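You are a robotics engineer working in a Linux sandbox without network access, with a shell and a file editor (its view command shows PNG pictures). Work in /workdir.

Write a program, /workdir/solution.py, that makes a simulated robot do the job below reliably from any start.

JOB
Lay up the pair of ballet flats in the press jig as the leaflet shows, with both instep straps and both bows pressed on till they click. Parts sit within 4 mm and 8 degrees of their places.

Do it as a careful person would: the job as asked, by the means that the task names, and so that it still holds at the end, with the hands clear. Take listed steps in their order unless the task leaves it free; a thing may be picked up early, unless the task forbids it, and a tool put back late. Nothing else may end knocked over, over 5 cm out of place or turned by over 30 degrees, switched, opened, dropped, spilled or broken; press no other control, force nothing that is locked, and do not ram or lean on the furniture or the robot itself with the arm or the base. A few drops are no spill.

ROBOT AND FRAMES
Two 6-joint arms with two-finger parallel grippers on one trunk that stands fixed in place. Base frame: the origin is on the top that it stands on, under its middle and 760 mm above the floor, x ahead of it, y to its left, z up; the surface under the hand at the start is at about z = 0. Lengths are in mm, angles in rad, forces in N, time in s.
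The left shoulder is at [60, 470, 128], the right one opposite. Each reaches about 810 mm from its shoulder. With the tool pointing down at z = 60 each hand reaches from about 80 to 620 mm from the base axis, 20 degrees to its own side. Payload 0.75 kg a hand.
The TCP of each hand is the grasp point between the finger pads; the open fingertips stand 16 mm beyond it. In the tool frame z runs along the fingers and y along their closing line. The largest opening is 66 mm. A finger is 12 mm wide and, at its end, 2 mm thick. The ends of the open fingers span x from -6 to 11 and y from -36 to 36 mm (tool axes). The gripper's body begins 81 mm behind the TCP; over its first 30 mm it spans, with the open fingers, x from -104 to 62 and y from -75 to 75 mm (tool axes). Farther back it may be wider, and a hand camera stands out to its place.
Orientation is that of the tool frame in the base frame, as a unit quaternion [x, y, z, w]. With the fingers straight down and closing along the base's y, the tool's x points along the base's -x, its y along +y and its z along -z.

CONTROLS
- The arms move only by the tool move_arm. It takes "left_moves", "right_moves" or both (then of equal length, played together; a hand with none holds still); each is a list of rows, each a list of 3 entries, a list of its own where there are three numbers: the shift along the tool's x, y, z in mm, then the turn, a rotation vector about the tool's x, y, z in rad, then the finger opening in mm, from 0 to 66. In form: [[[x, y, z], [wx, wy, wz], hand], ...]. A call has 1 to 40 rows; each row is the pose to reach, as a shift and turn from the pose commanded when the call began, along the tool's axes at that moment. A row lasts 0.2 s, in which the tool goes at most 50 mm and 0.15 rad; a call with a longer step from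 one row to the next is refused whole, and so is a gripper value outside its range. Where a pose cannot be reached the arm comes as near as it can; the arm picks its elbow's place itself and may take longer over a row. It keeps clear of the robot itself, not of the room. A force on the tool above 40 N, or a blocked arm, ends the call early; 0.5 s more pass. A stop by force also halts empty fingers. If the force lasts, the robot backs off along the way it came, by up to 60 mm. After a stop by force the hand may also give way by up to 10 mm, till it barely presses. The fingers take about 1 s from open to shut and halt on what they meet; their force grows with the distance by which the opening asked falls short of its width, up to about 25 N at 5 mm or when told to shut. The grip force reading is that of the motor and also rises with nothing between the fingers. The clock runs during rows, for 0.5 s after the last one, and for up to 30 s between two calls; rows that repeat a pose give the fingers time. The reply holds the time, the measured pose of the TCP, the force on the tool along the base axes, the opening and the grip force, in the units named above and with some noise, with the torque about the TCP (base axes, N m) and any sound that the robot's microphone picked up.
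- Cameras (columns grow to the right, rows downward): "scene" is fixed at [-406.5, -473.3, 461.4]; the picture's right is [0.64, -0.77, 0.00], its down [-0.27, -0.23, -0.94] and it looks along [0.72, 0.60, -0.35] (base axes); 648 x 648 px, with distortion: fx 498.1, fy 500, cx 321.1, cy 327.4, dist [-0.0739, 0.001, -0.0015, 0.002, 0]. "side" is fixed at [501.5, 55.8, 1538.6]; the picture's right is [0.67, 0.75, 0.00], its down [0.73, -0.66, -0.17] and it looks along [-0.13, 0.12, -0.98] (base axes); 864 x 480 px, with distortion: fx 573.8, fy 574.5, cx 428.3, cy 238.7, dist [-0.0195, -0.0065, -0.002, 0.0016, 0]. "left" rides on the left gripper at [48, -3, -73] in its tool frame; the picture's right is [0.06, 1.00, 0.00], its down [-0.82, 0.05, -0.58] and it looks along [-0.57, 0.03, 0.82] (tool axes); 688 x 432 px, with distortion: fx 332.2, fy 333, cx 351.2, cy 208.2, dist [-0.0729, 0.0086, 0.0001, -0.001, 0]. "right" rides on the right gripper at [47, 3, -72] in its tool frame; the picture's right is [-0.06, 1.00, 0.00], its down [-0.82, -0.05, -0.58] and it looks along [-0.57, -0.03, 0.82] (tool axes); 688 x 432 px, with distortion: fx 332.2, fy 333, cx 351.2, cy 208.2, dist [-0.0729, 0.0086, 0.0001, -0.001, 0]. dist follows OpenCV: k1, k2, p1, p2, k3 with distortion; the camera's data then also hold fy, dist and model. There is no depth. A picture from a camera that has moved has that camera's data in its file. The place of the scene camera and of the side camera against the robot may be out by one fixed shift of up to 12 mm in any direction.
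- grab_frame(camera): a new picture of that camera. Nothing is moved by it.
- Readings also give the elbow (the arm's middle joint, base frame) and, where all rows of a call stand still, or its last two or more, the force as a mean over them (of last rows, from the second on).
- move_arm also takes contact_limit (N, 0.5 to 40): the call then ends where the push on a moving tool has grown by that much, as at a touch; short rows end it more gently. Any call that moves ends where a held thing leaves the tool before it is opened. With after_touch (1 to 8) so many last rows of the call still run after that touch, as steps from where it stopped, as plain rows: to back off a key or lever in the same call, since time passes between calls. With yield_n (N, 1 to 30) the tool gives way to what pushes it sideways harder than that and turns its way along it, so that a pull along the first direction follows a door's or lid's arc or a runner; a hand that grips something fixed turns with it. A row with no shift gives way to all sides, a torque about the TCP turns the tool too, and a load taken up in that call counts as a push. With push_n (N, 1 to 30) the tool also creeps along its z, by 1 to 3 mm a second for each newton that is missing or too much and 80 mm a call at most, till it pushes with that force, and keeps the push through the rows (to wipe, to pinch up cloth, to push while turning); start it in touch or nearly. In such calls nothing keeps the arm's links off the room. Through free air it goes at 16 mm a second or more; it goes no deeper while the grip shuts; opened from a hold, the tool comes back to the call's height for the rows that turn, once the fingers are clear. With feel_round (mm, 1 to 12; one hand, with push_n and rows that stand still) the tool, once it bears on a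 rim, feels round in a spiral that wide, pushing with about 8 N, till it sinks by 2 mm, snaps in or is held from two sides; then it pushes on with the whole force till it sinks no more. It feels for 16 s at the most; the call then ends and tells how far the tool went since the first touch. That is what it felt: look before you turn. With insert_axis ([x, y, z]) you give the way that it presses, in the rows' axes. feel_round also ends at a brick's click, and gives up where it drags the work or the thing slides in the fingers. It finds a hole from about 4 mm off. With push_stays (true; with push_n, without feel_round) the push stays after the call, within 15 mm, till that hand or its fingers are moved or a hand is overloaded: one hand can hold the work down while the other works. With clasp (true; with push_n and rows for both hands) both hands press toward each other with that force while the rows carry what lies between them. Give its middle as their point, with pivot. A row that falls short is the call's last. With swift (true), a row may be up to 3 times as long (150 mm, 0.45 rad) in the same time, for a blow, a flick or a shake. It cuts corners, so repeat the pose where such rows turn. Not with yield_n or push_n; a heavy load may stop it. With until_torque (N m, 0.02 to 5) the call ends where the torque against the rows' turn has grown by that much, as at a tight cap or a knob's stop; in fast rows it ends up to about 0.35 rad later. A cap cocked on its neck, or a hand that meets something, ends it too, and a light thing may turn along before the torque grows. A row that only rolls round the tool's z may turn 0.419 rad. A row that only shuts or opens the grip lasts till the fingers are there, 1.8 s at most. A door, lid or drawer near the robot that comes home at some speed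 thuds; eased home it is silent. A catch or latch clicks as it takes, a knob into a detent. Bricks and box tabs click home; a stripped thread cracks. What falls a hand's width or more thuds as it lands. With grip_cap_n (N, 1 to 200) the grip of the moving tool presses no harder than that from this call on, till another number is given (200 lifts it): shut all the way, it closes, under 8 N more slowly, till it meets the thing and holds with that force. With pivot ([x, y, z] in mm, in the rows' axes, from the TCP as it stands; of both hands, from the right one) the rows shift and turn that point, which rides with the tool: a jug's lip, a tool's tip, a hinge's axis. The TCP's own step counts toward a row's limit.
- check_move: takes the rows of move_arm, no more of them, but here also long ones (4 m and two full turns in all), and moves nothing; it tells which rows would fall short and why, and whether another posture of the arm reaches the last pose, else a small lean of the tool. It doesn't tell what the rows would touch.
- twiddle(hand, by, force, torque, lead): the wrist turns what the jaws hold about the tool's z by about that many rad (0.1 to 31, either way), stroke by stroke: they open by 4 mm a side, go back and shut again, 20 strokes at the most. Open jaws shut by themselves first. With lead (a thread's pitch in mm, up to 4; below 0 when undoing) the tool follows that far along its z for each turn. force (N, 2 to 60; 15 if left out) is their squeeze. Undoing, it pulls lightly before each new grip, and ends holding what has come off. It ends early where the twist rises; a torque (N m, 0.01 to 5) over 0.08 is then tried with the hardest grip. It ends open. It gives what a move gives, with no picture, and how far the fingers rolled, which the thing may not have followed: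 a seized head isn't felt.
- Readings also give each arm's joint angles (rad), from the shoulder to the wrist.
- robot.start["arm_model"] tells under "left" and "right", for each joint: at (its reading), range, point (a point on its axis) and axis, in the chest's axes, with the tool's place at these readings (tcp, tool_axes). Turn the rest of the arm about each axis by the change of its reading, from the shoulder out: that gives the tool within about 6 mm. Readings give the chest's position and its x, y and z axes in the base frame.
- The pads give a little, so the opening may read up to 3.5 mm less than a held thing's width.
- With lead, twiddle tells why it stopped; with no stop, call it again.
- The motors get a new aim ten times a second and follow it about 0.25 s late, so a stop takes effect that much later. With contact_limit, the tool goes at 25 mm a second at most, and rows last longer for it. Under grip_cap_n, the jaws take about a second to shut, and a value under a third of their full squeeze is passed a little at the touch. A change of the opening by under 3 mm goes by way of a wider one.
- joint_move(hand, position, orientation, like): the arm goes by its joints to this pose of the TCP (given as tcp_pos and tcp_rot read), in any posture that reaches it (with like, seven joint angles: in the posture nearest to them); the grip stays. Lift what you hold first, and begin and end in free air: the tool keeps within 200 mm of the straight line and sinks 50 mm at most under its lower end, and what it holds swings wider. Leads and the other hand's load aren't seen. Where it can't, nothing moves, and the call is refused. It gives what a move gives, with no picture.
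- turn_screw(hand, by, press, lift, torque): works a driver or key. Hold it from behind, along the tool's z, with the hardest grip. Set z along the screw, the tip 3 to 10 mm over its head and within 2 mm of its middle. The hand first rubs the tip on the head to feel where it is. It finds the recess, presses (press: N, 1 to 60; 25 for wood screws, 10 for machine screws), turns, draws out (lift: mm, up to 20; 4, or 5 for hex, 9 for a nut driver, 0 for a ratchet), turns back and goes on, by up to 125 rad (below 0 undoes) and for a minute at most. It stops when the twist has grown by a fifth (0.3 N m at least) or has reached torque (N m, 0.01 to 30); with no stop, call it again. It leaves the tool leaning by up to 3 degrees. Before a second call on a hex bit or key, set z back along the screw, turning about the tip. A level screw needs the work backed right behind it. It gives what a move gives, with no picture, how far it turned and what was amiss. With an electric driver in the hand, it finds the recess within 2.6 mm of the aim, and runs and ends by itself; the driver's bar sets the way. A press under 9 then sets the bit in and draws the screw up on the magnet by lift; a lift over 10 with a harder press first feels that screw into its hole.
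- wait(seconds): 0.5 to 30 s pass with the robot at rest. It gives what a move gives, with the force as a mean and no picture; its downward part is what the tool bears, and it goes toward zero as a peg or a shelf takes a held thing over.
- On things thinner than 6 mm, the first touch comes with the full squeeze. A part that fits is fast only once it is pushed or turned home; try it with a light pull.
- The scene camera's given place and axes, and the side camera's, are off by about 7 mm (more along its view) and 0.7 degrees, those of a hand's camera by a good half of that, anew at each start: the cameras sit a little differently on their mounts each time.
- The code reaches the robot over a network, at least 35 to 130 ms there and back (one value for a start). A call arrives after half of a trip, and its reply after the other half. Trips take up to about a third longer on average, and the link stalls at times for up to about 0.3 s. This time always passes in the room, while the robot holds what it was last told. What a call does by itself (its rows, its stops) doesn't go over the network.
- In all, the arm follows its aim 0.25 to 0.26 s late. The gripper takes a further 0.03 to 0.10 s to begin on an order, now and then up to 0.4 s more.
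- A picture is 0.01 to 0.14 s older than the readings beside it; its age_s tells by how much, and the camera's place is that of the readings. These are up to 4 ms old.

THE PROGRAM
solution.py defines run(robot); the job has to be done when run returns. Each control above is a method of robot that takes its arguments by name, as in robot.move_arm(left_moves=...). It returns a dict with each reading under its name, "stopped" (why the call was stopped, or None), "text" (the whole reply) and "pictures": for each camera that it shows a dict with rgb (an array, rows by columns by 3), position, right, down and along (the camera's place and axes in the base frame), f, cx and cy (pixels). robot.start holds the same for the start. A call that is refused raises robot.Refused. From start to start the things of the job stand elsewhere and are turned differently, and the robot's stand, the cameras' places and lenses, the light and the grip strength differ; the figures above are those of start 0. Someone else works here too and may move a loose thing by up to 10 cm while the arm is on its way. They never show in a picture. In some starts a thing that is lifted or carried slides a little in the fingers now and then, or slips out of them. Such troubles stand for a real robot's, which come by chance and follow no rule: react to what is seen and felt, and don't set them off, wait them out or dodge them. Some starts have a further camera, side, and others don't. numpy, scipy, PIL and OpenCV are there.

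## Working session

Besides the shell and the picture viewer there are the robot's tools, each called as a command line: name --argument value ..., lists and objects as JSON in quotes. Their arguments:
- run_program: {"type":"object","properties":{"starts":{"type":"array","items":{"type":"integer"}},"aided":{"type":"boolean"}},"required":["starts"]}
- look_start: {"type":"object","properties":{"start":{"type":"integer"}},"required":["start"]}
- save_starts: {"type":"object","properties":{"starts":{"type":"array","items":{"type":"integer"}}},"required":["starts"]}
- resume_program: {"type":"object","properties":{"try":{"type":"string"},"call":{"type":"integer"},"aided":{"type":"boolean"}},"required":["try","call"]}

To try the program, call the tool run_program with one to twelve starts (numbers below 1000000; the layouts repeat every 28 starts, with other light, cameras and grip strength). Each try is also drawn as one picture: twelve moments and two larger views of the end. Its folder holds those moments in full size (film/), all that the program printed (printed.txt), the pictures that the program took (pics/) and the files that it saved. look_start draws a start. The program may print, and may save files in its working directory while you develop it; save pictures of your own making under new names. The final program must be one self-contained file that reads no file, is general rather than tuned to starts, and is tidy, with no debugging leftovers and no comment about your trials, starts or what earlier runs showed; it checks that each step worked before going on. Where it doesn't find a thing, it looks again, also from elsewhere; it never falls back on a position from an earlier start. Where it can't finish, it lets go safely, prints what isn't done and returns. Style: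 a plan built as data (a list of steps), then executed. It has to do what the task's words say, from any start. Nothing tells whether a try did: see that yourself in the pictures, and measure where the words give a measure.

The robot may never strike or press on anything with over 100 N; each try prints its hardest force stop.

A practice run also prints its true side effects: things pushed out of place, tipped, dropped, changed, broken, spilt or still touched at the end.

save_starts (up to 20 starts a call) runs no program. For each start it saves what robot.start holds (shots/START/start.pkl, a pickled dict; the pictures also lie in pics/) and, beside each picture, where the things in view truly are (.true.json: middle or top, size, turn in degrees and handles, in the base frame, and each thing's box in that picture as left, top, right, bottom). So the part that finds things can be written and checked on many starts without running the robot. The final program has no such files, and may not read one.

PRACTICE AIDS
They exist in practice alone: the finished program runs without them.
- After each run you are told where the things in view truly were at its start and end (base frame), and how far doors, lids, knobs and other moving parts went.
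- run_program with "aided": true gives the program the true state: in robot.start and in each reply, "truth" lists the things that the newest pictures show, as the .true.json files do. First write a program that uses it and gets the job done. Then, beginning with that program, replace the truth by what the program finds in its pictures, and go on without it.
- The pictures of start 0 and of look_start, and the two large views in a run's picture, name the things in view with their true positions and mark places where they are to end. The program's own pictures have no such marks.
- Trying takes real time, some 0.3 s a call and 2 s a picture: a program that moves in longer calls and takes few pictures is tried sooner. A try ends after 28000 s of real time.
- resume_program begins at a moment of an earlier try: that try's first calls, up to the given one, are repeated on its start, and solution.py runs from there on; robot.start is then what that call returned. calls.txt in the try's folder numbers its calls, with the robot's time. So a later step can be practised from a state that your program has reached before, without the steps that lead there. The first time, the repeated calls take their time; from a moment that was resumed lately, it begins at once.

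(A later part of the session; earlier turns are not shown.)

```bash
cd /workdir; cat src/g_* src/h_*
```

```text
# ---------------------------------------------------------------- following things in a picture

class Sight:
    """One picture of a hand's camera, with the joint readings and the opening at which it was taken."""

    def __init__(self, world, hand, q, picture, opening, dice):
        self.world, self.hand, self.q, self.picture, self.dice = world, hand, q, picture, dice
        self.fits = {}
        picture.hide_fingers(world.mounts[hand], opening)

    @property
    def camera(self):
        return self.world.tool(self.hand, self.q) @ self.world.mounts[self.hand]

    @property
    def things(self):
        return [thing for thing in self.world.things if {thing.holder, thing.finder} <= {None, self.hand}]

    def expected(self, thing):
        return inv(self.world.mounts[self.hand] if thing.holder else self.camera) @ thing.pose

    def share_shown(self, thing):
        points = probes_of("leaflet")[0][0] if thing.kind == "leaflet" else thing.points
        return self.picture.shows(carry(self.expected(thing), points)).mean()

    def size_shown(self, thing):
        return self.share_shown(thing) * thing.size[:2].sum() / np.linalg.norm(self.expected(thing)[:3, 3])

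    def cover(self, thing, material=None):
        """The pixels on which a thing should show, with a small margin; if it has this material, only those of it."""
        mask, T = np.zeros_like(self.picture.clear), self.expected(thing)
        shapes = [face for mesh in thing.meshes if mesh.material == material
                  for face in carry(T, mesh.points)[mesh.faces] if np.linalg.det(face) < 0] or [carry(T, thing.points)]
        if thing.kind == "leaflet":
            shapes = [np.linspace(shapes[0][:4], np.roll(shapes[0][:4], 1, 0), 20).reshape(-1, 3)]
        for points in (points[points[:, 2] > 10] for points in shapes):
            if len(points) > 2:
                cv2.fillConvexPoly(mask, cv2.convexHull(np.int32(self.picture.pixels(points).round())), 1)
        return cv2.dilate(mask, np.ones((5, 5))) > 0

    def heights(self, pixels):
        """The heights of what should show at these pixels."""
        camera, rays = self.camera, self.picture.rays(pixels)
        pieces = [piece for thing in self.things if thing.kind != "leaflet" and self.share_shown(thing) > 0
                  for piece in pieces_of(thing.meshes, self.expected(thing))]
        depth = np.minimum(cast_rays(pieces, rays)[0], 1e4)
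        return np.maximum(carry(camera, rays * depth[:, None])[:, 2], 0)

    def shows_underside(self, thing):
        """Whether a part that is taken to be upright is plain where its pins or its rib should show."""
        if thing.kind not in RELIEF or thing.topple:
            return False
        grid = np.meshgrid(*[np.arange(-half, half + 0.1, 0.5) for half in RELIEF[thing.kind]], thing.size[2])
        points = carry(self.expected(thing), np.dstack(grid))
        shade = np.log(self.picture.colours(points).sum(2) + 24)
        contrast = np.percentile(np.abs(gaussian_filter(shade, 1) - gaussian_filter(shade, 3)), 99)
        return contrast < 0.06 and self.picture.shows(points).all()

    def sunk(self, thing):
        """By how much a thin thing is supposed to lie below what bears it, which would hide it."""
        if thing.holder or thing.size[2] > 6:
            return 0.0
        points = carry(thing.pose, thing.points[::len(thing.points) // 12] * [0.7, 0.7, 0])
        others = [other for other in self.things if other is not thing and not other.holder and gap(other.pose, thing.pose) < 130]
        depth = np.median(ground(others, points) - points[:, 2])
        return depth if 0 < depth < 5 else 0.0

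    def others(self, thing):
        """The pieces of the other things that may lie before or behind this one."""
        def box(points):
            xy = points[:, :2] / np.maximum(points[:, 2:], 1e-3)
            return xy.min(0), xy.max(0)

        low, high = box(carry(self.expected(thing), thing.points))
        pieces, lowered = [], pose(self.expected(thing)[:3, 2] * -self.sunk(thing))
        for other in self.things:
            if other is not thing:
                T = lowered @ self.expected(other)
                points = carry(T, other.points)
                start, end = box(points)
                if points[:, 2].max() > 10 and (start < high + 0.05).all() and (end > low - 0.05).all():
                    pieces += pieces_of(other.meshes, T)
        return pieces

    def fit(self, thing, extra=np.zeros(6)):
        """Fits a thing near its expected pose, which may be out by an extra doubt; tells how great a surprise that is."""
        self.world.wander(self.hand, self.q)
        _, slopes = self.world.in_tool(self.hand, self.q, thing)
        expected = self.expected(thing)
        narrow = slopes @ self.world.covariance @ slopes.T + self.floor(thing, expected)
        wide = narrow + np.diag(extra ** 2)
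        fit = Fit(self.picture, thing.meshes, expected, wide, self.others(thing), self.dice)
        step = pose_step(inv(expected) @ fit.pose)
        fit.surprise, fit.jump = step @ np.linalg.solve(wide, step), step @ np.linalg.solve(narrow, step)
        return fit

    @staticmethod
    def floor(thing, T):
        """The covariance that no number of marks brings down, since shapes and edges are only known so well."""
        size = thing.size[:2]
        ray = inv(T)[:3, 3]
        distance = np.linalg.norm(ray)
        blur = 0.1 + 0.0006 * distance
        floor = np.diag(np.r_[[blur] * 3, 3 * blur / size[1], 3 * blur / size[0], 1.5 * blur / size.max()] ** 2)
        floor[:3, :3] += np.outer(ray, ray) * (2 * blur / size.mean()) ** 2
        return floor

    def take_in(self, thing, fit):
        _, slopes = self.world.in_tool(self.hand, self.q, thing)
        pull = fit.information @ pose_step(inv(self.expected(thing)) @ fit.pose) + fit.pull
        damping = np.linalg.inv(np.eye(6) + fit.information @ self.floor(thing, fit.pose))
        self.world.update(slopes, damping @ fit.information, damping @ pull)

    def follow(self, thing, *extras, limit=30):
        """Looks for a thing where it is expected, then ever farther off, and takes in what is seen."""
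        extra, fit = None, self.fit(thing)
        for doubt in extras:
            if fit.quality > LOOKS[thing.kind].quality + 0.1 and fit.surprise < 12:
                break
            other = self.fit(thing, doubt)
            if other.surprise < 30 and (other.quality > fit.quality + 0.04 or fit.surprise > 12):
                extra, fit = doubt, other
        self.fits[thing] = fit
        if fit.quality < 0.75 * LOOKS[thing.kind].quality or fit.surprise > limit:
            return False
        if extra is not None and fit.jump > 12:
            self.world.loosen(thing, extra)
        self.take_in(thing, fit)
        return True

    def follow_all(self, but=(), most=5):
        """Follows the things that show largest; those that are not quite where the others suggest may have slid."""
        things = [thing for thing in self.things if not thing.holder and not thing.covered and thing not in but]
        things = [thing for thing in things if thing.kind != "leaflet" and self.share_shown(thing) > 0.2]
        things = sorted(things, key=self.size_shown, reverse=True)[:most]
        agreed = [thing for thing in things if self.follow(thing, limit=12)]
        for thing in things:
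            if self.fits[thing].surprise > 12:
                self.follow(thing, *[SLID] * bool(agreed and thing.kind in SEATS))


# ---------------------------------------------------------------- finding things in a picture

# For each kind: the material that betrays it, the height at which it is kept, the share of its edges that shows in a
# true fit, the turns (degrees) that its colour alone cannot tell apart, and the kinds that show the same colour.
Looks = collections.namedtuple("Looks", "material height quality turns alike")
LOOKS = {
    "insole": Looks("insole", PEDESTAL_TOP, 0.78, (0, 180), ()),
    "upper": Looks("pink", 0, 0.58, (0, 180), ()),
    "sole": Looks("sole", 0, 0.70, (0, 180), ("tray",)),
    "jig": Looks("rubber", 0, 0.62, (0, 180), ()),
    "leaflet": Looks("pink", 0, 0.65, (0,), ("upper",)),
    "tray": Looks("wood", 0, 0.65, (0,), ("sole",)),
    "heel": Looks("heel", 0, 0.78, (0, 60, 120, 180, 240, 300), ("upper",)),
    "cushion": Looks("cushion", PEDESTAL_TOP, 0.78, (0, 90), ()),
    "gel": Looks("gel", PEDESTAL_TOP, 0.70, (0, 45, 90, 135), ()),
    "shank": Looks("steel", PEDESTAL_TOP, 0.78, (0,), ("jig",)),
    "strap": Looks("pink", 0, 0.72, (0,), ("upper",)),
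    "bow": Looks("gold", 0, 0.60, (0, 30, 60, 90, 120, 150), ("upper", "strap")),
}
LARGE_KINDS = ("insole", "upper", "sole", "jig", "leaflet", "tray")


def on_work_area(points):
    x, y = points[..., 0], np.abs(points[..., 1])
    from_shoulder = np.hypot(x - shoulder("left")[0], y - shoulder("left")[1])
    return (x > -90) & (from_shoulder < 710) & (from_shoulder > 95) & (np.hypot(x, y) > 55)


@functools.lru_cache(None)
def probes_of(kind, topple=()):
    """Points that show the kind's material, and points round them that do not, each with the side it is seen from."""
    if kind == "leaflet":
        inside = on_leaflet([(u + du, v + dv) for u, v in LEAFLET_SHOES for du, dv in ((0, 0), (2, 3), (-2, -3))])
        outside = on_leaflet([(u, v) for u in (-160, -50, -10, 30, 60, 141, 170) for v in (25, 50, 75, 100)])
        return [(points, np.tile([-1.0, 0, 0.6], (len(points), 1))) for points in (inside, outside)]
    meshes = [mesh for mesh in meshes_of(kind, 1, topple) if mesh.material == LOOKS[kind].material]
    corners = np.vstack([mesh.points[mesh.faces] for mesh in meshes])
    normals = np.cross(corners[:, 1] - corners[:, 0], corners[:, 2] - corners[:, 0])
    area = np.linalg.norm(normals, axis=1) * (unit(normals)[:, 2] > -0.3)
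    dice = np.random.default_rng(0)
    face = np.searchsorted(np.cumsum(area), (np.arange(60) + 0.5) / 60 * area.sum())
    inside = (dice.dirichlet(np.ones(3), 60)[..., None] * corners[face]).sum(1), unit(normals[face])
    plan = np.zeros((300, 300), np.uint8)
    for triangle in corners:
        cv2.fillConvexPoly(plan, np.int32(triangle[:, :2].round() + 150), 1)
    margin = int(np.clip(np.sqrt(plan.sum()) / 10, 3, 7))
    plan = cv2.dilate(plan, cv2.getStructuringElement(cv2.MORPH_ELLIPSE, (2 * margin + 1,) * 2))
    border = np.vstack(cv2.findContours(plan, cv2.RETR_EXTERNAL, cv2.CHAIN_APPROX_NONE)[0])[:, 0] - 150.0
    border = border[np.linspace(0, len(border), 36, endpoint=False).astype(int)]
    points = corners.reshape(-1, 3)
    distance = np.linalg.norm(border[:, None] - points[:, :2], axis=2)
    nearby = distance < distance.min(1, keepdims=True) + 5
    outward = ring(unit(grown(border, -1) - border), 0)
    outside = np.vstack([ring(border, np.where(nearby, points[:, 2], np.inf).min(1)),
                         ring(border, np.where(nearby, points[:, 2], 0).max(1))])
    return inside, (outside, np.vstack([outward, -outward]) + [0, 0, 0.2])


def colour_scores(picture, layer, camera, probes, places, height):
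    """For places (x, y, turn): how much more a thing's material shows on it than round it."""
    c, s, zero = np.cos(places[:, 2]), np.sin(places[:, 2]), np.zeros(len(places))
    turns = np.stack([c, -s, zero, s, c, zero, zero, zero, zero + 1], 1).reshape(-1, 3, 3)
    offsets = ring(places[:, :2], height) - camera[:3, 3]
    to_camera = np.float32(turns.transpose(0, 2, 1) @ camera[:3, :3])
    eyes = np.float32(-(offsets[:, None] @ turns))
    means, shares = [], []
    for points, normals in probes:
        rays = np.float32(points) - eyes
        facing = (rays * np.float32(normals)).sum(2) < 0
        value, shown = np.moveaxis(picture.sample(layer, rays @ to_camera), 2, 0) * facing
        means.append(value.sum(1) / (shown.sum(1) + 1))
        shares.append(shown.sum(1) / (facing.sum(1) + 1e-6))
    return (means[0] - means[1]) * np.minimum(np.minimum(*shares) / 0.75, 1) ** 0.7


def colour_layer(sight, kind, astray):
    """For each pixel how much it looks like this kind and like nothing known, and whether it tells anything."""
    looks, picture = LOOKS[kind], sight.picture
    known = np.zeros(picture.clear.shape, bool)
    for thing in sorted(sight.things, key=lambda thing: thing.pose[2, 3]):
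        if thing.kind in (kind, "leaflet") + looks.alike:
            known[sight.cover(thing, looks.material if astray else None)] = True
        elif astray and thing.kind in HANDED:
            known[sight.cover(thing)] = False
    alike = picture.layer(looks.material) * (picture.oddness() if astray and looks.material == "steel" else 1)
    return np.float32(np.dstack([alike * ~known, picture.clear & ~(known & astray)]))


def colour_places(sight, kind, within, astray=False, topple=()):
    """Poses at which the colours of the picture would fit a thing of this kind, each with its score."""
    picture, camera, dice = sight.picture, sight.camera, sight.dice
    layer, probes, found = colour_layer(sight, kind, astray), probes_of(kind, topple), []
    count, labels, boxes, _ = cv2.connectedComponentsWithStats(np.uint8(layer[..., 0] > 0.5))
    anchors = probes[0][0]
    breadth = np.ptp(anchors[:, :2], axis=0)
    for label in 1 + np.argsort(-boxes[1:, cv2.CC_STAT_AREA])[:12]:
        if boxes[label, cv2.CC_STAT_AREA] < 8:
            break
        pixels = np.argwhere(labels == label)[:, ::-1]
        some = pixels[dice.integers(len(pixels), size=600)]
        resting_share = 20 if topple and kind in HANDED else 75
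        height = np.percentile(sight.heights(some[:60]), resting_share) + 2 if astray else LOOKS[kind].height
        rays = picture.rays(some) @ camera[:3, :3].T
        anchor, turn = anchors[dice.integers(len(anchors), size=600)], dice.uniform(-np.pi, np.pi, 600)
        depth = (height + anchor[:, 2] - camera[2, 3]) / np.minimum(rays[:, 2], -1e-3)
        if kind != "leaflet" and len(pixels) * (np.median(depth) / picture.focal) ** 2 < 0.06 * breadth.prod():
            continue
        spot = (camera[:3, 3] + rays * depth[:, None]) @ [1, 1j, 0] - anchor @ [1, 1j, 0] * np.exp(1j * turn)
        places = np.c_[spot.real, spot.imag, turn]
        places = places[within(places)]
        if len(places) < 20:
            continue
        jitter = np.array([0.12 * breadth.min() + 1] * 2 + [0.15])
        for _ in range(4):
            scores = colour_scores(picture, layer, camera, probes, places, height)
            best = np.argsort(-scores)[:16]
            top, score = places[best], scores[best[0]]
            if score < 0.15:
                break
            places, jitter = np.vstack([top, np.repeat(top, 14, 0) + dice.normal(size=(224, 3)) * jitter]), 0.55 * jitter
        if score > (0.25 if astray else 0.35):
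            found.append((score, flat(top[0, 0], top[0, 1], height, top[0, 2])))
    return found


def take_in_all(sights, thing, doubt):
    """Adds a thing, fits it in each of the sights and notes how well it shows in these."""
    sights[0].world.add(sights[0].hand, sights[0].q, thing, doubt)
    thing.quality, scores, weights = 0.0, [], []
    for sight in sights:
        fit = sight.fit(thing)
        if fit.quality > 0.4 and fit.surprise < 30:
            sight.take_in(thing, fit)
        elif not scores:
            return
        scores.append((fit.quality, fit.weakest) if fit.surprise < 30 else (0, 0))
        weights.append(fit.count)
    if sum(weights) > (60 if thing.kind in LARGE_KINDS else 14):
        thing.quality, thing.weakest = np.average(scores, 0, weights)


def tried_out(sights, thing, doubt):
    """A thing as it would be fitted in these sights, with the quality of that, while the world stays as it is."""
    with sights[0].world.supposing():
        take_in_all(sights, thing, doubt)
    return thing


def best_sights(sights, first, thing):
    others = (sight for sight in sights if sight is not first and sight.share_shown(thing) > 0.45)
    return [first] + sorted(others, key=lambda sight: -sight.size_shown(thing))[:2]


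def best_variant(sights, kind, T, doubt, sides=(1, -1), topple=()):
    """Of the ways in which a thing of this kind could lie at T, the one that fits best."""
    variants = [Thing(kind, side, T @ flat(0, 0, 0, np.radians(turn)), topple)
                for side in (sides if kind in HANDED else (1,)) for turn in LOOKS[kind].turns]
    return max((tried_out(sights, thing, doubt) for thing in variants), key=lambda thing: thing.quality)


def level_doubt(kind):
    return spread(8, 0.4, 0.004, 0.08) if kind in LARGE_KINDS else spread(4, 0.4, 0.004, 0.22)


def discover(sights, kind, within=on_work_area):
    """Adds the things of this kind that the sights show and the world does not know yet; returns them."""
    places = sorted((entry + (sight,) for sight in sights for entry in colour_places(sight, kind, within)),
                    key=lambda entry: -entry[0])
    tried, new, apart = [], [], 45 if kind in LARGE_KINDS else 22
    for _, T, sight in places[:14]:
        known = [thing.pose for thing in sight.things if thing.kind == kind and not thing.holder]
        if any(gap(T, other) < apart for other in known) or sum(gap(T, other) < 15 for other in tried) > 2:
            continue
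        tried.append(T)
        chosen = best_sights(sights, sight, Thing(kind, 1, T))
        thing = best_variant(chosen, kind, T, level_doubt(kind))
        if thing.quality > LOOKS[kind].quality:
            thing.pose = flat(*thing.pose[:2, 3], T[2, 3], heading(thing.pose))
            take_in_all(chosen, thing, level_doubt(kind))
            new.append(thing)
            if kind in ("jig", "leaflet"):
                break
    return new


def credibility(stray, things):
    """A stray's quality, less what speaks against it: a side with no edge, nothing to rest on, or a steep lean."""
    points = carry(stray.pose, stray.points * [0.9, 0.9, 1])
    points = np.vstack([points, (points + stray.middle) / 2])
    clearance = (points[:, 2] - ground(things, points)).min()
    steep = lean(stray.on_nearest_face().pose) > 0.95
    return min(stray.quality, stray.weakest + 0.15) - np.clip(0.03 * abs(clearance) - 0.1, 0, 0.2) - 0.25 * steep


def strays(sights, kind, side, within):
    """Ways in which a part may lie that has fallen or been moved, toppled or on other things; the likeliest first."""
    found, doubt = [], np.maximum(level_doubt(kind), spread(0, 7, 0.14 if kind in LARGE_KINDS else 0.2, 0))
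    most = 3 if kind in LARGE_KINDS else 6
    for topple in ((), *SOUGHT.get(kind, ())):
        for sight in sights:
            for _, T in sorted(colour_places(sight, kind, within, True, topple), key=lambda entry: -entry[0])[:most]:
                stray = best_variant(best_sights(sights, sight, Thing(kind, 1, T)), kind, T, doubt, (side,), topple)
                stray.quality = credibility(stray, sight.things)
                if all(np.linalg.norm(stray.middle - other.middle) > 9 for other in sight.world.all_of(kind)):
                    found.append(stray)
    return sorted(found, key=lambda thing: -thing.quality + 0.04 * (kind in HANDED and thing.topple == UPSIDE_DOWN))


def adopt(sights, stray):
    """Adds a stray part to the world; as lying level on what is under it, if that fits about as well."""
    world, sights = sights[0].world, sorted(sights, key=lambda sight: -sight.size_shown(stray))
    part = stray.on_nearest_face()
    height = np.percentile(ground(world.things, carry(part.pose, part.points)), 97)
    level = Thing(part.kind, part.side, flat(*part.pose[:2, 3], height, heading(part.pose)), part.topple)
    doubt = np.maximum(level_doubt(part.kind), spread(0, 1.5, 0.06, 0))
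    if credibility(tried_out(sights, level, level_doubt(part.kind)), world.things) > stray.quality - 0.04:
        part.pose, doubt = flat(*level.pose[:2, 3], height, heading(level.pose)), level_doubt(part.kind)
    part.handled = part.strayed = True
    take_in_all(sights, part, doubt)


def find_tray(sights, insole):
    """The tray lies under the insole, with the small parts on the shoe's outer side."""
    x, y = INSOLE_ON_TRAY
    tray = Thing("tray", 1, insole.pose @ flat(-x, -y * insole.side, -PEDESTAL_TOP, np.pi * (insole.side < 0)))
    chosen = sorted(sights, key=lambda sight: -sight.size_shown(tray))[:3]
    take_in_all(chosen, tray, spread(3, 0.4, 0.004, 0.02))
    if tray.quality < LOOKS["tray"].quality:
        sights[0].world.forget(tray)


def over(things, margin=0.0):
    """A test of whether points lie, in plan, within the bounds of any of these things."""
    def test(points):
        hits = np.zeros(len(points), bool)
        for thing in things:
            local = carry(inv(thing.pose), ring(points[:, :2], 0))[:, :2]
            hits |= ((local > thing.points[:, :2].min(0) - margin) & (local < thing.points[:, :2].max(0) + margin)).all(1)
        return hits
    return test


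def survey_alone(sights):
    """Works out one arm's errors from the large parts, then finds these anew with the errors known."""
    world, hand = sights[0].world, sights[0].hand

    def near(points):
        return on_work_area(points) & (np.linalg.norm(points[:, :2] - shoulder(hand)[:2], axis=1) < 760)

    for sight in sights:
        sight.follow_all()
        for kind in ("insole", "upper", "sole"):
            for thing in discover([sight], kind, near):
                thing.finder = hand
    world.start_anew(hand)
    for kind in ("insole", "upper", "sole", "jig"):
        for thing in discover(sights, kind, near):
            thing.finder = hand


def join_surveys(world):
    """Makes one thing of each that both arms have found, which ties the arms' frames together."""
    left, right = ([thing for thing in world.things if thing.finder == hand] for hand in HANDS)
    pairs = [(a, b) for a in left for b in right if (a.kind, a.side) == (b.kind, b.side) and gap(a.pose, b.pose) < 100]
    for pair in sorted(pairs, key=lambda pair: LOOKS[pair[0].kind].quality - min(thing.quality for thing in pair)):
        worse, better = sorted(pair, key=lambda thing: thing.quality)
        if worse in world.things and better in world.things:
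            world.tie(worse, better, np.eye(4), spread(1, 1, 0.01, 0.01))
            world.forget(worse)
    for thing in sorted(world.things, key=lambda thing: thing.quality):
        thing.finder = None
        if any(other is not thing and other.kind == thing.kind and gap(other.pose, thing.pose) < 35 for other in world.things):
            world.forget(thing)


def agreement(sights):
    """From 0 to 1: how well the large parts, as they are known, fit in all of these sights."""
    fits = [sight.fit(thing) for sight in sights for thing in sight.things if thing.kind in HANDED and sight.share_shown(thing) > 0.4]
    return sum(fit.quality * fit.count for fit in fits) / (sum(fit.count for fit in fits) + 50)


def take_stock(sights):
    world = sights[0].world
    for hand in HANDS:
        survey_alone([sight for sight in sights if sight.hand == hand])
    join_surveys(world)
    discover(sights, "insole")
    for insole in world.all_of("insole"):
        find_tray(sights, insole)
    trays = world.all_of("tray")
    for sole in world.all_of("sole"):
        if over(trays)(sole.pose[None, :3, 3]):
            world.forget(sole)
    for kind in ("upper", "sole", "leaflet"):
        discover(sights, kind)
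    for sight in sights:
        sight.follow_all()
    for kind in ("heel", "strap", "bow", "cushion", "gel", "shank"):
        discover(sights, kind, over(trays) if LOOKS[kind].height else on_work_area)
```

```bash
cd /workdir; cat src/k_* src/z_*; cat src/i_*
```

```text
# ---------------------------------------------------------------- where parts go and how they are held

# For each kind: what it lies on, its place there for the left shoe, and the height below which no fingertip can go.
Seat = collections.namedtuple("Seat", "base x y z stop")
SEATS = {
    "heel": Seat("jig", HEEL_X, NEST[1], 10.0, 15.5),
    "sole": Seat("jig", *NEST, 18.0, 18.0),
    "shank": Seat("sole", SHANK_X, -0.2, 3.2, 7.0),
    "cushion": Seat("sole", CUSHION_X, -0.4, 3.2, 7.0),
    "insole": Seat("sole", 0, 0, 7.0, 13.2),
    "gel": Seat("insole", GEL_X, 0, 0, 2.7),
    "upper": Seat("sole", 0, 0, 9.7, 14.0),
    "strap": Seat("upper", *LEDGES, LEDGE_TOP, 10.0),
    "bow": Seat("upper", *STUD, STUD_TOP, 22.0),
}
COVERS = {"sole": ("heel",), "insole": ("shank", "cushion"), "upper": ("sole", "insole", "gel")}
SNAPPING = ("strap", "bow")

# Where the fingertips go on a left part, how high they may be at most, the turn of their closing line from the part's
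# y, the width that they meet, and by how much they open beyond it. The first grip of each kind is for laying it in; the
# others only serve to fetch it.
Grip = collections.namedtuple("Grip", "x y z top turn width gape", defaults=(12,))
GRIPS = {
    "heel": [Grip(7, 0, 1.8, 5.5, 0, 45.6), Grip(0, 0, 1.0, 5.5, np.pi / 2, 49.6)],
    "sole": [Grip(-25, 1.8, 2.6, 5.5, 0.03, 50.4), Grip(-62, 0, 2.6, 5.5, 0, 51.0), Grip(72, -2.2, 2.6, 5.5, -0.06, 59.0)],
    "shank": [Grip(0, 0, -1.5, 1, 0, 11.4), Grip(0, 0, -2, 1, np.pi / 2, 54)],
    "cushion": [Grip(0, 0, -1.6, 2.5, 0, 33.6), Grip(0, 0, -2, 2.5, np.pi / 2, 41.9)],
    "insole": [Grip(-25, 1.8, -2.2, 1.5, 0.03, 43.1), Grip(-62, 0, -2.2, 1.5, 0, 44.3), Grip(66, -1.8, -2.2, 1.5, -0.05, 56.5)],
    "gel": [Grip(0, 0, 0.3, 4, 0, 23.1), Grip(0, 0, 0, 4, np.pi / 2, 28.9)],
    "upper": [Grip(-34, 1.3, 10.0, 22, 0.02, 42.2), Grip(-62, 0, 10.0, 28, 0, 44.3), Grip(66, -1.8, 2.0, 6, -0.05, 56.0)],
    "strap": [Grip(0, 0, 4.0, 12, 0, 54.8), Grip(0, 0, 22, 27, np.pi / 2, 11.8)],
    "bow": [Grip(0, 0, 1.5, 6, 0, 36.3), Grip(0, 0, 1.0, 6, np.pi / 2, 10.6)],
}
# A toppled part is turned up about the line between the fingers, which lies this high in it. It may be let go so many
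# degrees short of upright, if it lay on an edge or upside down; a strap or a bow then only gets from its back to its edge.
Righting = collections.namedtuple("Righting", "axle short_from_edge short_from_back", defaults=(70, 80))
RIGHTING = {"heel": Righting(3.7), "sole": Righting(6.5, 38, 76), "shank": Righting(0.6), "cushion": Righting(1.9),
            "insole": Righting(1.2), "gel": Righting(2.8), "upper": Righting(10, 38, 76), "strap": Righting(6, 15, 105),
            "bow": Righting(4.4, 15, 105)}
TILTS = np.radians([0, 8, -8, 16, -16, 26, -26])
FETCHING_TILTS = np.radians([0, 8, -8, 16, -16, 26, -26, 36, -36, 50, -42])
Hold = collections.namedtuple("Hold", "cost arm grip tool")


def place_of(kind, side):
    """Where a part belongs, in the frame of what it lies on."""
    seat = SEATS[kind]
    return flat(seat.x, seat.y * side, seat.z)


def toppled_grip(thing, grip):
    """What becomes of a grip when the part has toppled; a long one on its side is held by its upper wall."""
    if thing.topple in ON_SIDE and thing.kind in HANDED:
        wall = thing.points[np.abs(thing.points[:, 0] - grip.x) < 8]
        _, y, z = wall[wall[:, 2] > wall[:, 2].max() - 10].T
        return Grip(grip.x, thing.side * (y.min() + y.max()) / 2, z.max() - 10, z.max() - 6, 0, np.ptp(y), 16)
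    x, y, z = carry(lie_of(thing.kind, thing.side, thing.topple), (grip.x, grip.y * thing.side, RIGHTING[thing.kind].axle))
    return grip._replace(x=x, y=y * thing.side, z=z - 4.2, top=z, turn=-grip.turn)


def grips_of(thing):
    grips, lengthwise = GRIPS[thing.kind], thing.topple in ON_SIDE and thing.kind not in HANDED
    return [toppled_grip(thing, grip) for grip in grips if (grip.turn > 1) == lengthwise] if thing.topple else grips


def tool_on_part(thing, grip, flip, tilt):
    """The tool's pose in the part's frame."""
    return down(grip.x, grip.y * thing.side, grip.z + 5 * abs(np.sin(tilt)), grip.turn * thing.side + flip, tilt) @ pose(-FINGERTIP)


def neighbours(world, thing, T):
    return [other for other in world.things if other is not thing and not other.holder and gap(other.pose, T) < 330]


def free_grip(world, thing, grip, tool):
    """A grip and its tool, moved up as far as what lies under the fingertips makes needful; narrower, if that is a ledge."""
    T = thing.pose @ tool
    tips = [(x, y * (grip.width / 2 + out), 0) for out in (1.5, 4, 7.5) for x in (-4, 0, 4) for y in (1, -1)]
    tips = carry(T @ pose(FINGERTIP), tips)
    lifts = np.maximum(ground(neighbours(world, thing, T), tips) + 0.2 - tips[:, 2], 0).reshape(3, -1).max(1)
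    grip = grip._replace(z=grip.z + lifts.max() * thing.pose[2, 2], gape=6.5 if lifts[2] < lifts[1] - 1 else grip.gape)
    return grip, inv(thing.pose) @ raised(T, lifts.max())


def distrust(arm, T):
    """The cost of a hold for being like those that have failed: along the same line, or even from the same side."""
    turns = [(hand, inv(failed) @ T) for hand, failed in arm.world.failed_holds if gap(failed, T) < 22]
    return sum(3 + 3 * (hand == arm.hand and turn[0, 0] > 0.9) for hand, turn in turns if abs(turn[1, 1]) > 0.8)


def holds_of(arms, thing, grips, tilts):
    """The ways in which the arms could take hold of a thing where it lies, the cheapest first."""
    holds = []
    for wanted, flip, tilt in itertools.product(grips, (0, np.pi), tilts):
        grip, tool = free_grip(arms[0].world, thing, wanted, tool_on_part(thing, wanted, flip, tilt))
        T = thing.pose @ tool
        cost = 3 * (abs(tilt) + np.pi - lean(T)) + 12 * T[2, 1] ** 2 + 5 * max(grip.z - grip.top, 0)
        cost += min(grip.z - wanted.z, 3) ** 2 / 4 + 4 * (abs(grip.x) > 40)
        holds += [Hold(cost + distrust(arm, T) + pose_cost(arm, thing, T, grip.width + grip.gape), arm, grip, tool) for arm in arms]
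    return sorted((hold for hold in holds if hold.cost < np.inf), key=lambda hold: hold.cost)


def pose_cost(arm, thing, T, opening, among_things=True):
    """How awkward a pose of the tool is: near the end of the arm's range, or close to other things."""
    world, hand = arm.world, arm.hand
    q, above = world.joints(hand, T), world.joints(hand, raised(T, 40))
    if not (arm.allows(q, 0.03) and arm.allows(above, 0.03)) or room_among([], placed(T, BODY_BALLS)) < 2:
        return np.inf
    fingers = finger_balls(min(opening, WIDE_OPEN))
    room = min(room_for_arm(world, hand, posture, fingers) for posture in (q, above))
    if room < 4:
        return np.inf
    cost = (max(30 - room, 0) / 12) ** 2 + max(1.1 - q[2], 0) ** 2 * 6 + max(q[2] - 2.5, 0) * 2
    cost += max(abs(q[3]) - 1.2, 0) * 3 + max(0.7 - q[4], 0) * 6
    if among_things:
        near = neighbours(world, thing, T)
        cost += 1.5 * clash(near, placed(T, fingers[fingers[:, 2] < 10])) + 20 * clash(near, placed(T, BODY_BALLS + [0, 0, 0, 3]))
    return cost


def ways_to_lie(thing, hold):
    """How a held thing can be set down on a target, each with a cost; a toppled one as far turned up as can be."""
    if not thing.topple:
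        return [(0, flat(0, 0, 0, turn)) for turn in ((0, np.pi) if thing.kind in SAME_TURNED_ROUND else (0,))]
    whole, ways = abs(sum(thing.topple)), []
    for short, way in itertools.product(np.arange(0, RIGHTING[thing.kind][whole // 90], 4), (1, -1)[:whole // 90]):
        lie = resting(thing.points, way * (short / whole - 1) * np.array(thing.topple))
        if room_among([], placed(lie @ hold.tool, BODY_BALLS)) > 2.5:
            ways.append((short / 3, lie))
    return ways[:12:4] or [(whole / 3 + 5, np.eye(4))]


def come_to_rest(thing):
    """The thing as it will lie once it has rolled onto its nearest face."""
    part = thing.on_nearest_face()
    return Thing(part.kind, part.side, flat(*thing.middle[:2], 0, heading(part.pose)), part.topple)


def best_transfer(holds, thing, target, among_things=False):
    """The cheapest of these holds for bringing a thing to a target, and how the thing then lies on that."""
    options = []
    for hold in holds:
        for extra, lie in ways_to_lie(thing, hold):
            T = lie @ hold.tool
            cost = hold.cost + extra + pose_cost(hold.arm, thing, target @ T, hold.grip.width + hold.grip.gape, among_things)
            if cost < np.inf:
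                options.append((hold._replace(cost=cost + 0.8 * (T[0, 0] > 0)), lie))
    return min(options, key=lambda option: option[0].cost, default=None)


def misfit(thing, T, target):
    """For a thing at T: how far its corners lie from their places in plan, and how high above them."""
    corners = load_balls(thing, T) - load_balls(thing, target)
    return np.linalg.norm(corners[:, :2], axis=1).max(), corners[:, 2].max()


def free_spots(arms, thing):
    """Poses on the bench that these arms reach and where a thing has room, each with a cost; the cheapest first."""
    world, (x, y, yaw) = arms[0].world, np.mgrid[70:451:20, -600:601:20, -2:2.1:2 / 3].reshape(3, -1)
    half = max(thing.size[0] / 2 - 35, 0)
    line = (x + 1j * y + np.exp(1j * yaw) * np.linspace(-half, half, 5)[:, None]).ravel()
    points = np.c_[line.real, line.imag, np.full(len(line), 5.0)]
    distances = [thing_distance(other, points) for other in world.things if other is not thing]
    distances += [np.linalg.norm(points[:, :2] - around[:2], axis=1) - 70 for around in world.lost.values()]
    distances += [cell_distance(world, points)] + [base_distance(hand, points) - 20 for hand in HANDS]
    room = np.min(distances, axis=0).reshape(5, -1).min(0)
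    reach = np.array([np.hypot(x - shoulder(arm.hand)[0], y - shoulder(arm.hand)[1]) for arm in arms])
    cost = np.maximum(90 - room, 0) / 10 + reach.max(0) / 100 + 0.1 * np.abs(yaw)
    fitting = np.flatnonzero((room > 44) & (reach.min(0) > 220) & (reach.max(0) < 570))
    return [(cost[k], flat(x[k], y[k], 0, yaw[k])) for k in fitting[np.argsort(cost[fitting])]]


def best_relay(holds, thing, layers):
    """One of these holds, and a pose on a free spot to which it brings a thing so that one of the layers reaches it."""
    options = []
    for arm in {hold.arm.hand: hold.arm for hold in holds}.values():
        own = sorted((hold for hold in holds if hold.arm is arm), key=lambda hold: hold.cost + ways_to_lie(thing, hold)[0][0])[:6]
        spots = free_spots([arm] if arm in layers or thing.topple else [arm, layers[0]], thing)
        for cost, spot in spots[:20] + spots[20::len(spots) // 20 + 1]:
            choice = best_transfer(own, thing, spot, True)
            if choice:
                options.append((cost + choice[0].cost, choice[0], spot @ choice[1]))
    return min(options, key=lambda option: option[0], default=(np.inf, None, None))[1:]


# ---------------------------------------------------------------- the plan

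LEAFLET_ORDER = ("heel", "sole", "shank", "cushion", "insole", "gel", "upper", "strap", "bow")
PLAN = ([Step("survey"), Step("locate", "jig"), Step("locate", "leaflet")]
        + [Step("lay", kind, side) for kind in LEAFLET_ORDER for side in (1, -1)]
        + [Step("check", kind, side) for side in (-1, 1) for kind in ("upper", "strap", "bow")])
MOST_TRIES = 12


def told(step):
    return " ".join(filter(None, (step.action, {1: "left", -1: "right"}.get(step.side), step.kind)))


def carry_out(worker, plan):
    """Works through the steps, each with more slack for every new try, and returns those that are not done."""
    todo, tries = list(plan), collections.Counter()
    while todo and tries[todo[0]] < MOST_TRIES:
        step = todo[0]
        try:
            todo[:1] = getattr(worker, step.action)(step, slack=0.2 * tries[step])
        except Exception as mishap:
            print(f"{told(step)}: {mishap}")
            worker.recover()
            tries[step] += 3 * isinstance(mishap, NotFound)
        tries[step] += 1
    return todo


def run(robot):
    worker = Worker(robot)
    left = carry_out(worker, PLAN) + carry_out(worker, [Step("withdraw")])
    print("Not done: " + "; ".join(map(told, left)) if left else "Both shoes are laid up.")


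# ---------------------------------------------------------------- room to move

# Balls (x, y, z, radius) that enclose the gripper's body, and the finger on its +y side when shut.
BODY_BALLS = np.array([(0, 50, -102, 32), (0, -50, -102, 32), (0, 0, -105, 38), (44, 0, -88, 24), (-80, 0, -118, 34),
                       (-42, 0, -122, 34), (0, 0, -150, 42), (0, 0, -200, 45)], float)
FINGER_BALLS = np.array([(3, 0.5, 13, 3), (2, 1.5, 4, 6), (0, 4, -10, 10), (0, 8, -28, 15), (0, 12, -56, 24)], float)
TRUNK = (((0, 0, 0), (0, 0, 70), 56), ((0, 0, 70), (-60, 0, 700), 36))
BASE_DRUMS, BASE_BOX = ((112, 88), (60, 170)), np.array([(-200, -75, 0), (-60, 75, 85)])
EASEL_DEPTH, EASEL_HEIGHT = 175.0, 266.0


def box_distance(points, low, high):
    beyond = np.maximum(low - points, points - high)
    return np.linalg.norm(np.maximum(beyond, 0), axis=1) + np.minimum(beyond.max(1), 0)


def rod_distance(points, start, end, radius):
    start, along = np.asarray(start, float), np.subtract(end, start)
    share = np.clip((points - start) @ along / (along @ along), 0, 1)
    return np.linalg.norm(points - start - share[:, None] * along, axis=1) - radius


def drum_distance(points, radius, height):
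    return box_distance(np.c_[np.linalg.norm(points[:, :2], axis=1), points[:, 2]], -1e3, np.array([radius, height]))


def thing_distance(thing, points):
    local = carry(inv(thing.pose), points)
    if thing.kind == "leaflet":
        before = local @ [-np.cos(LEAFLET_LEAN), 0, np.sin(LEAFLET_LEAN)]
        return np.maximum(before, box_distance(local, np.array([0, -212, 0]), np.array([EASEL_DEPTH, 212, EASEL_HEIGHT])))
    return box_distance(local, thing.points.min(0), thing.points.max(0))


def ground(things, points):
    """The height of what lies under each of these points."""
    view = inv(pose([*points[:, :2].mean(0), 2000], TOOL_DOWN))
    pieces = [piece for thing in things if thing.kind != "leaflet" for piece in pieces_of(thing.meshes, view @ thing.pose)]
    rays = carry(view, points)
    return np.maximum(2000 - cast_rays(pieces, rays / rays[:, 2:])[0], 0)


def placed(T, balls):
    return np.c_[carry(T, balls[:, :3]), balls[:, 3]]


def finger_balls(opening):
    one = FINGER_BALLS + [0, opening / 2, 0, 0]
    return np.vstack([one, one * [1, -1, 1, 1]])


def load_balls(thing, T):
    """A thing's bounds as a grid of balls without size, for its pose T."""
    low, high = thing.points.min(0), thing.points.max(0)
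    grid = np.meshgrid(*[np.linspace(a, b, 2 + int((b - a) / 45)) for a, b in zip(low, high)], 0)
    return placed(T, np.stack(grid, -1).reshape(-1, 4))


def link_balls(hand, q):
    _, (_, _, elbow, wrist, _, _), _ = linkage(hand, q)
    return ring(np.linspace(elbow, wrist, 4, endpoint=False), 42)


def room_among(things, balls):
    """The least distance between balls and things, or the bench."""
    distances = [balls[:, 2]] + [thing_distance(thing, balls[:, :3]) for thing in things]
    return (np.min(distances, axis=0) - balls[:, 3]).min()


def base_distance(hand, points):
    """How far points are from the space round an arm's base out of which the robot keeps its hands."""
    local = points - shoulder(hand) * [1, 1, 0]
    return np.min([drum_distance(local, *drum) for drum in BASE_DRUMS] + [box_distance(local, *BASE_BOX)], axis=0)


def cell_distance(world, points):
    """How far points are from what stands tall: the trunk and the easel."""
    easels = [thing_distance(easel, points) for easel in world.all_of("leaflet")]
    return np.min([rod_distance(points, *rod) for rod in TRUNK] + easels, axis=0)


def room_for_arm(world, hand, q, extra):
    """The room that the cell leaves an arm at these joint readings, with further balls given in its tool's frame."""
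    balls = np.vstack([BODY_BALLS, extra])
    true = np.vstack([placed(world.tool(hand, q), balls), link_balls(hand, q + world.errors[hand][:6])])
    return min((cell_distance(world, true[:, :3]) - true[:, 3]).min(),
               (base_distance(hand, carry(forward(hand, q), balls[:, :3])) - balls[:, 3]).min())


def clash(things, balls):
    """By how much balls, if they come from above, sink into things."""
    near = [thing for thing in things if (thing_distance(thing, balls[:, :3]) < balls[:, 3]).any()]
    rims = (balls[:, None, :3] + balls[:, None, 3:] * ring(circle(0.85, steps=6), -0.3)).reshape(-1, 3)
    return max((ground(near, rims) - rims[:, 2]).max(), 0) if near else 0.0
```

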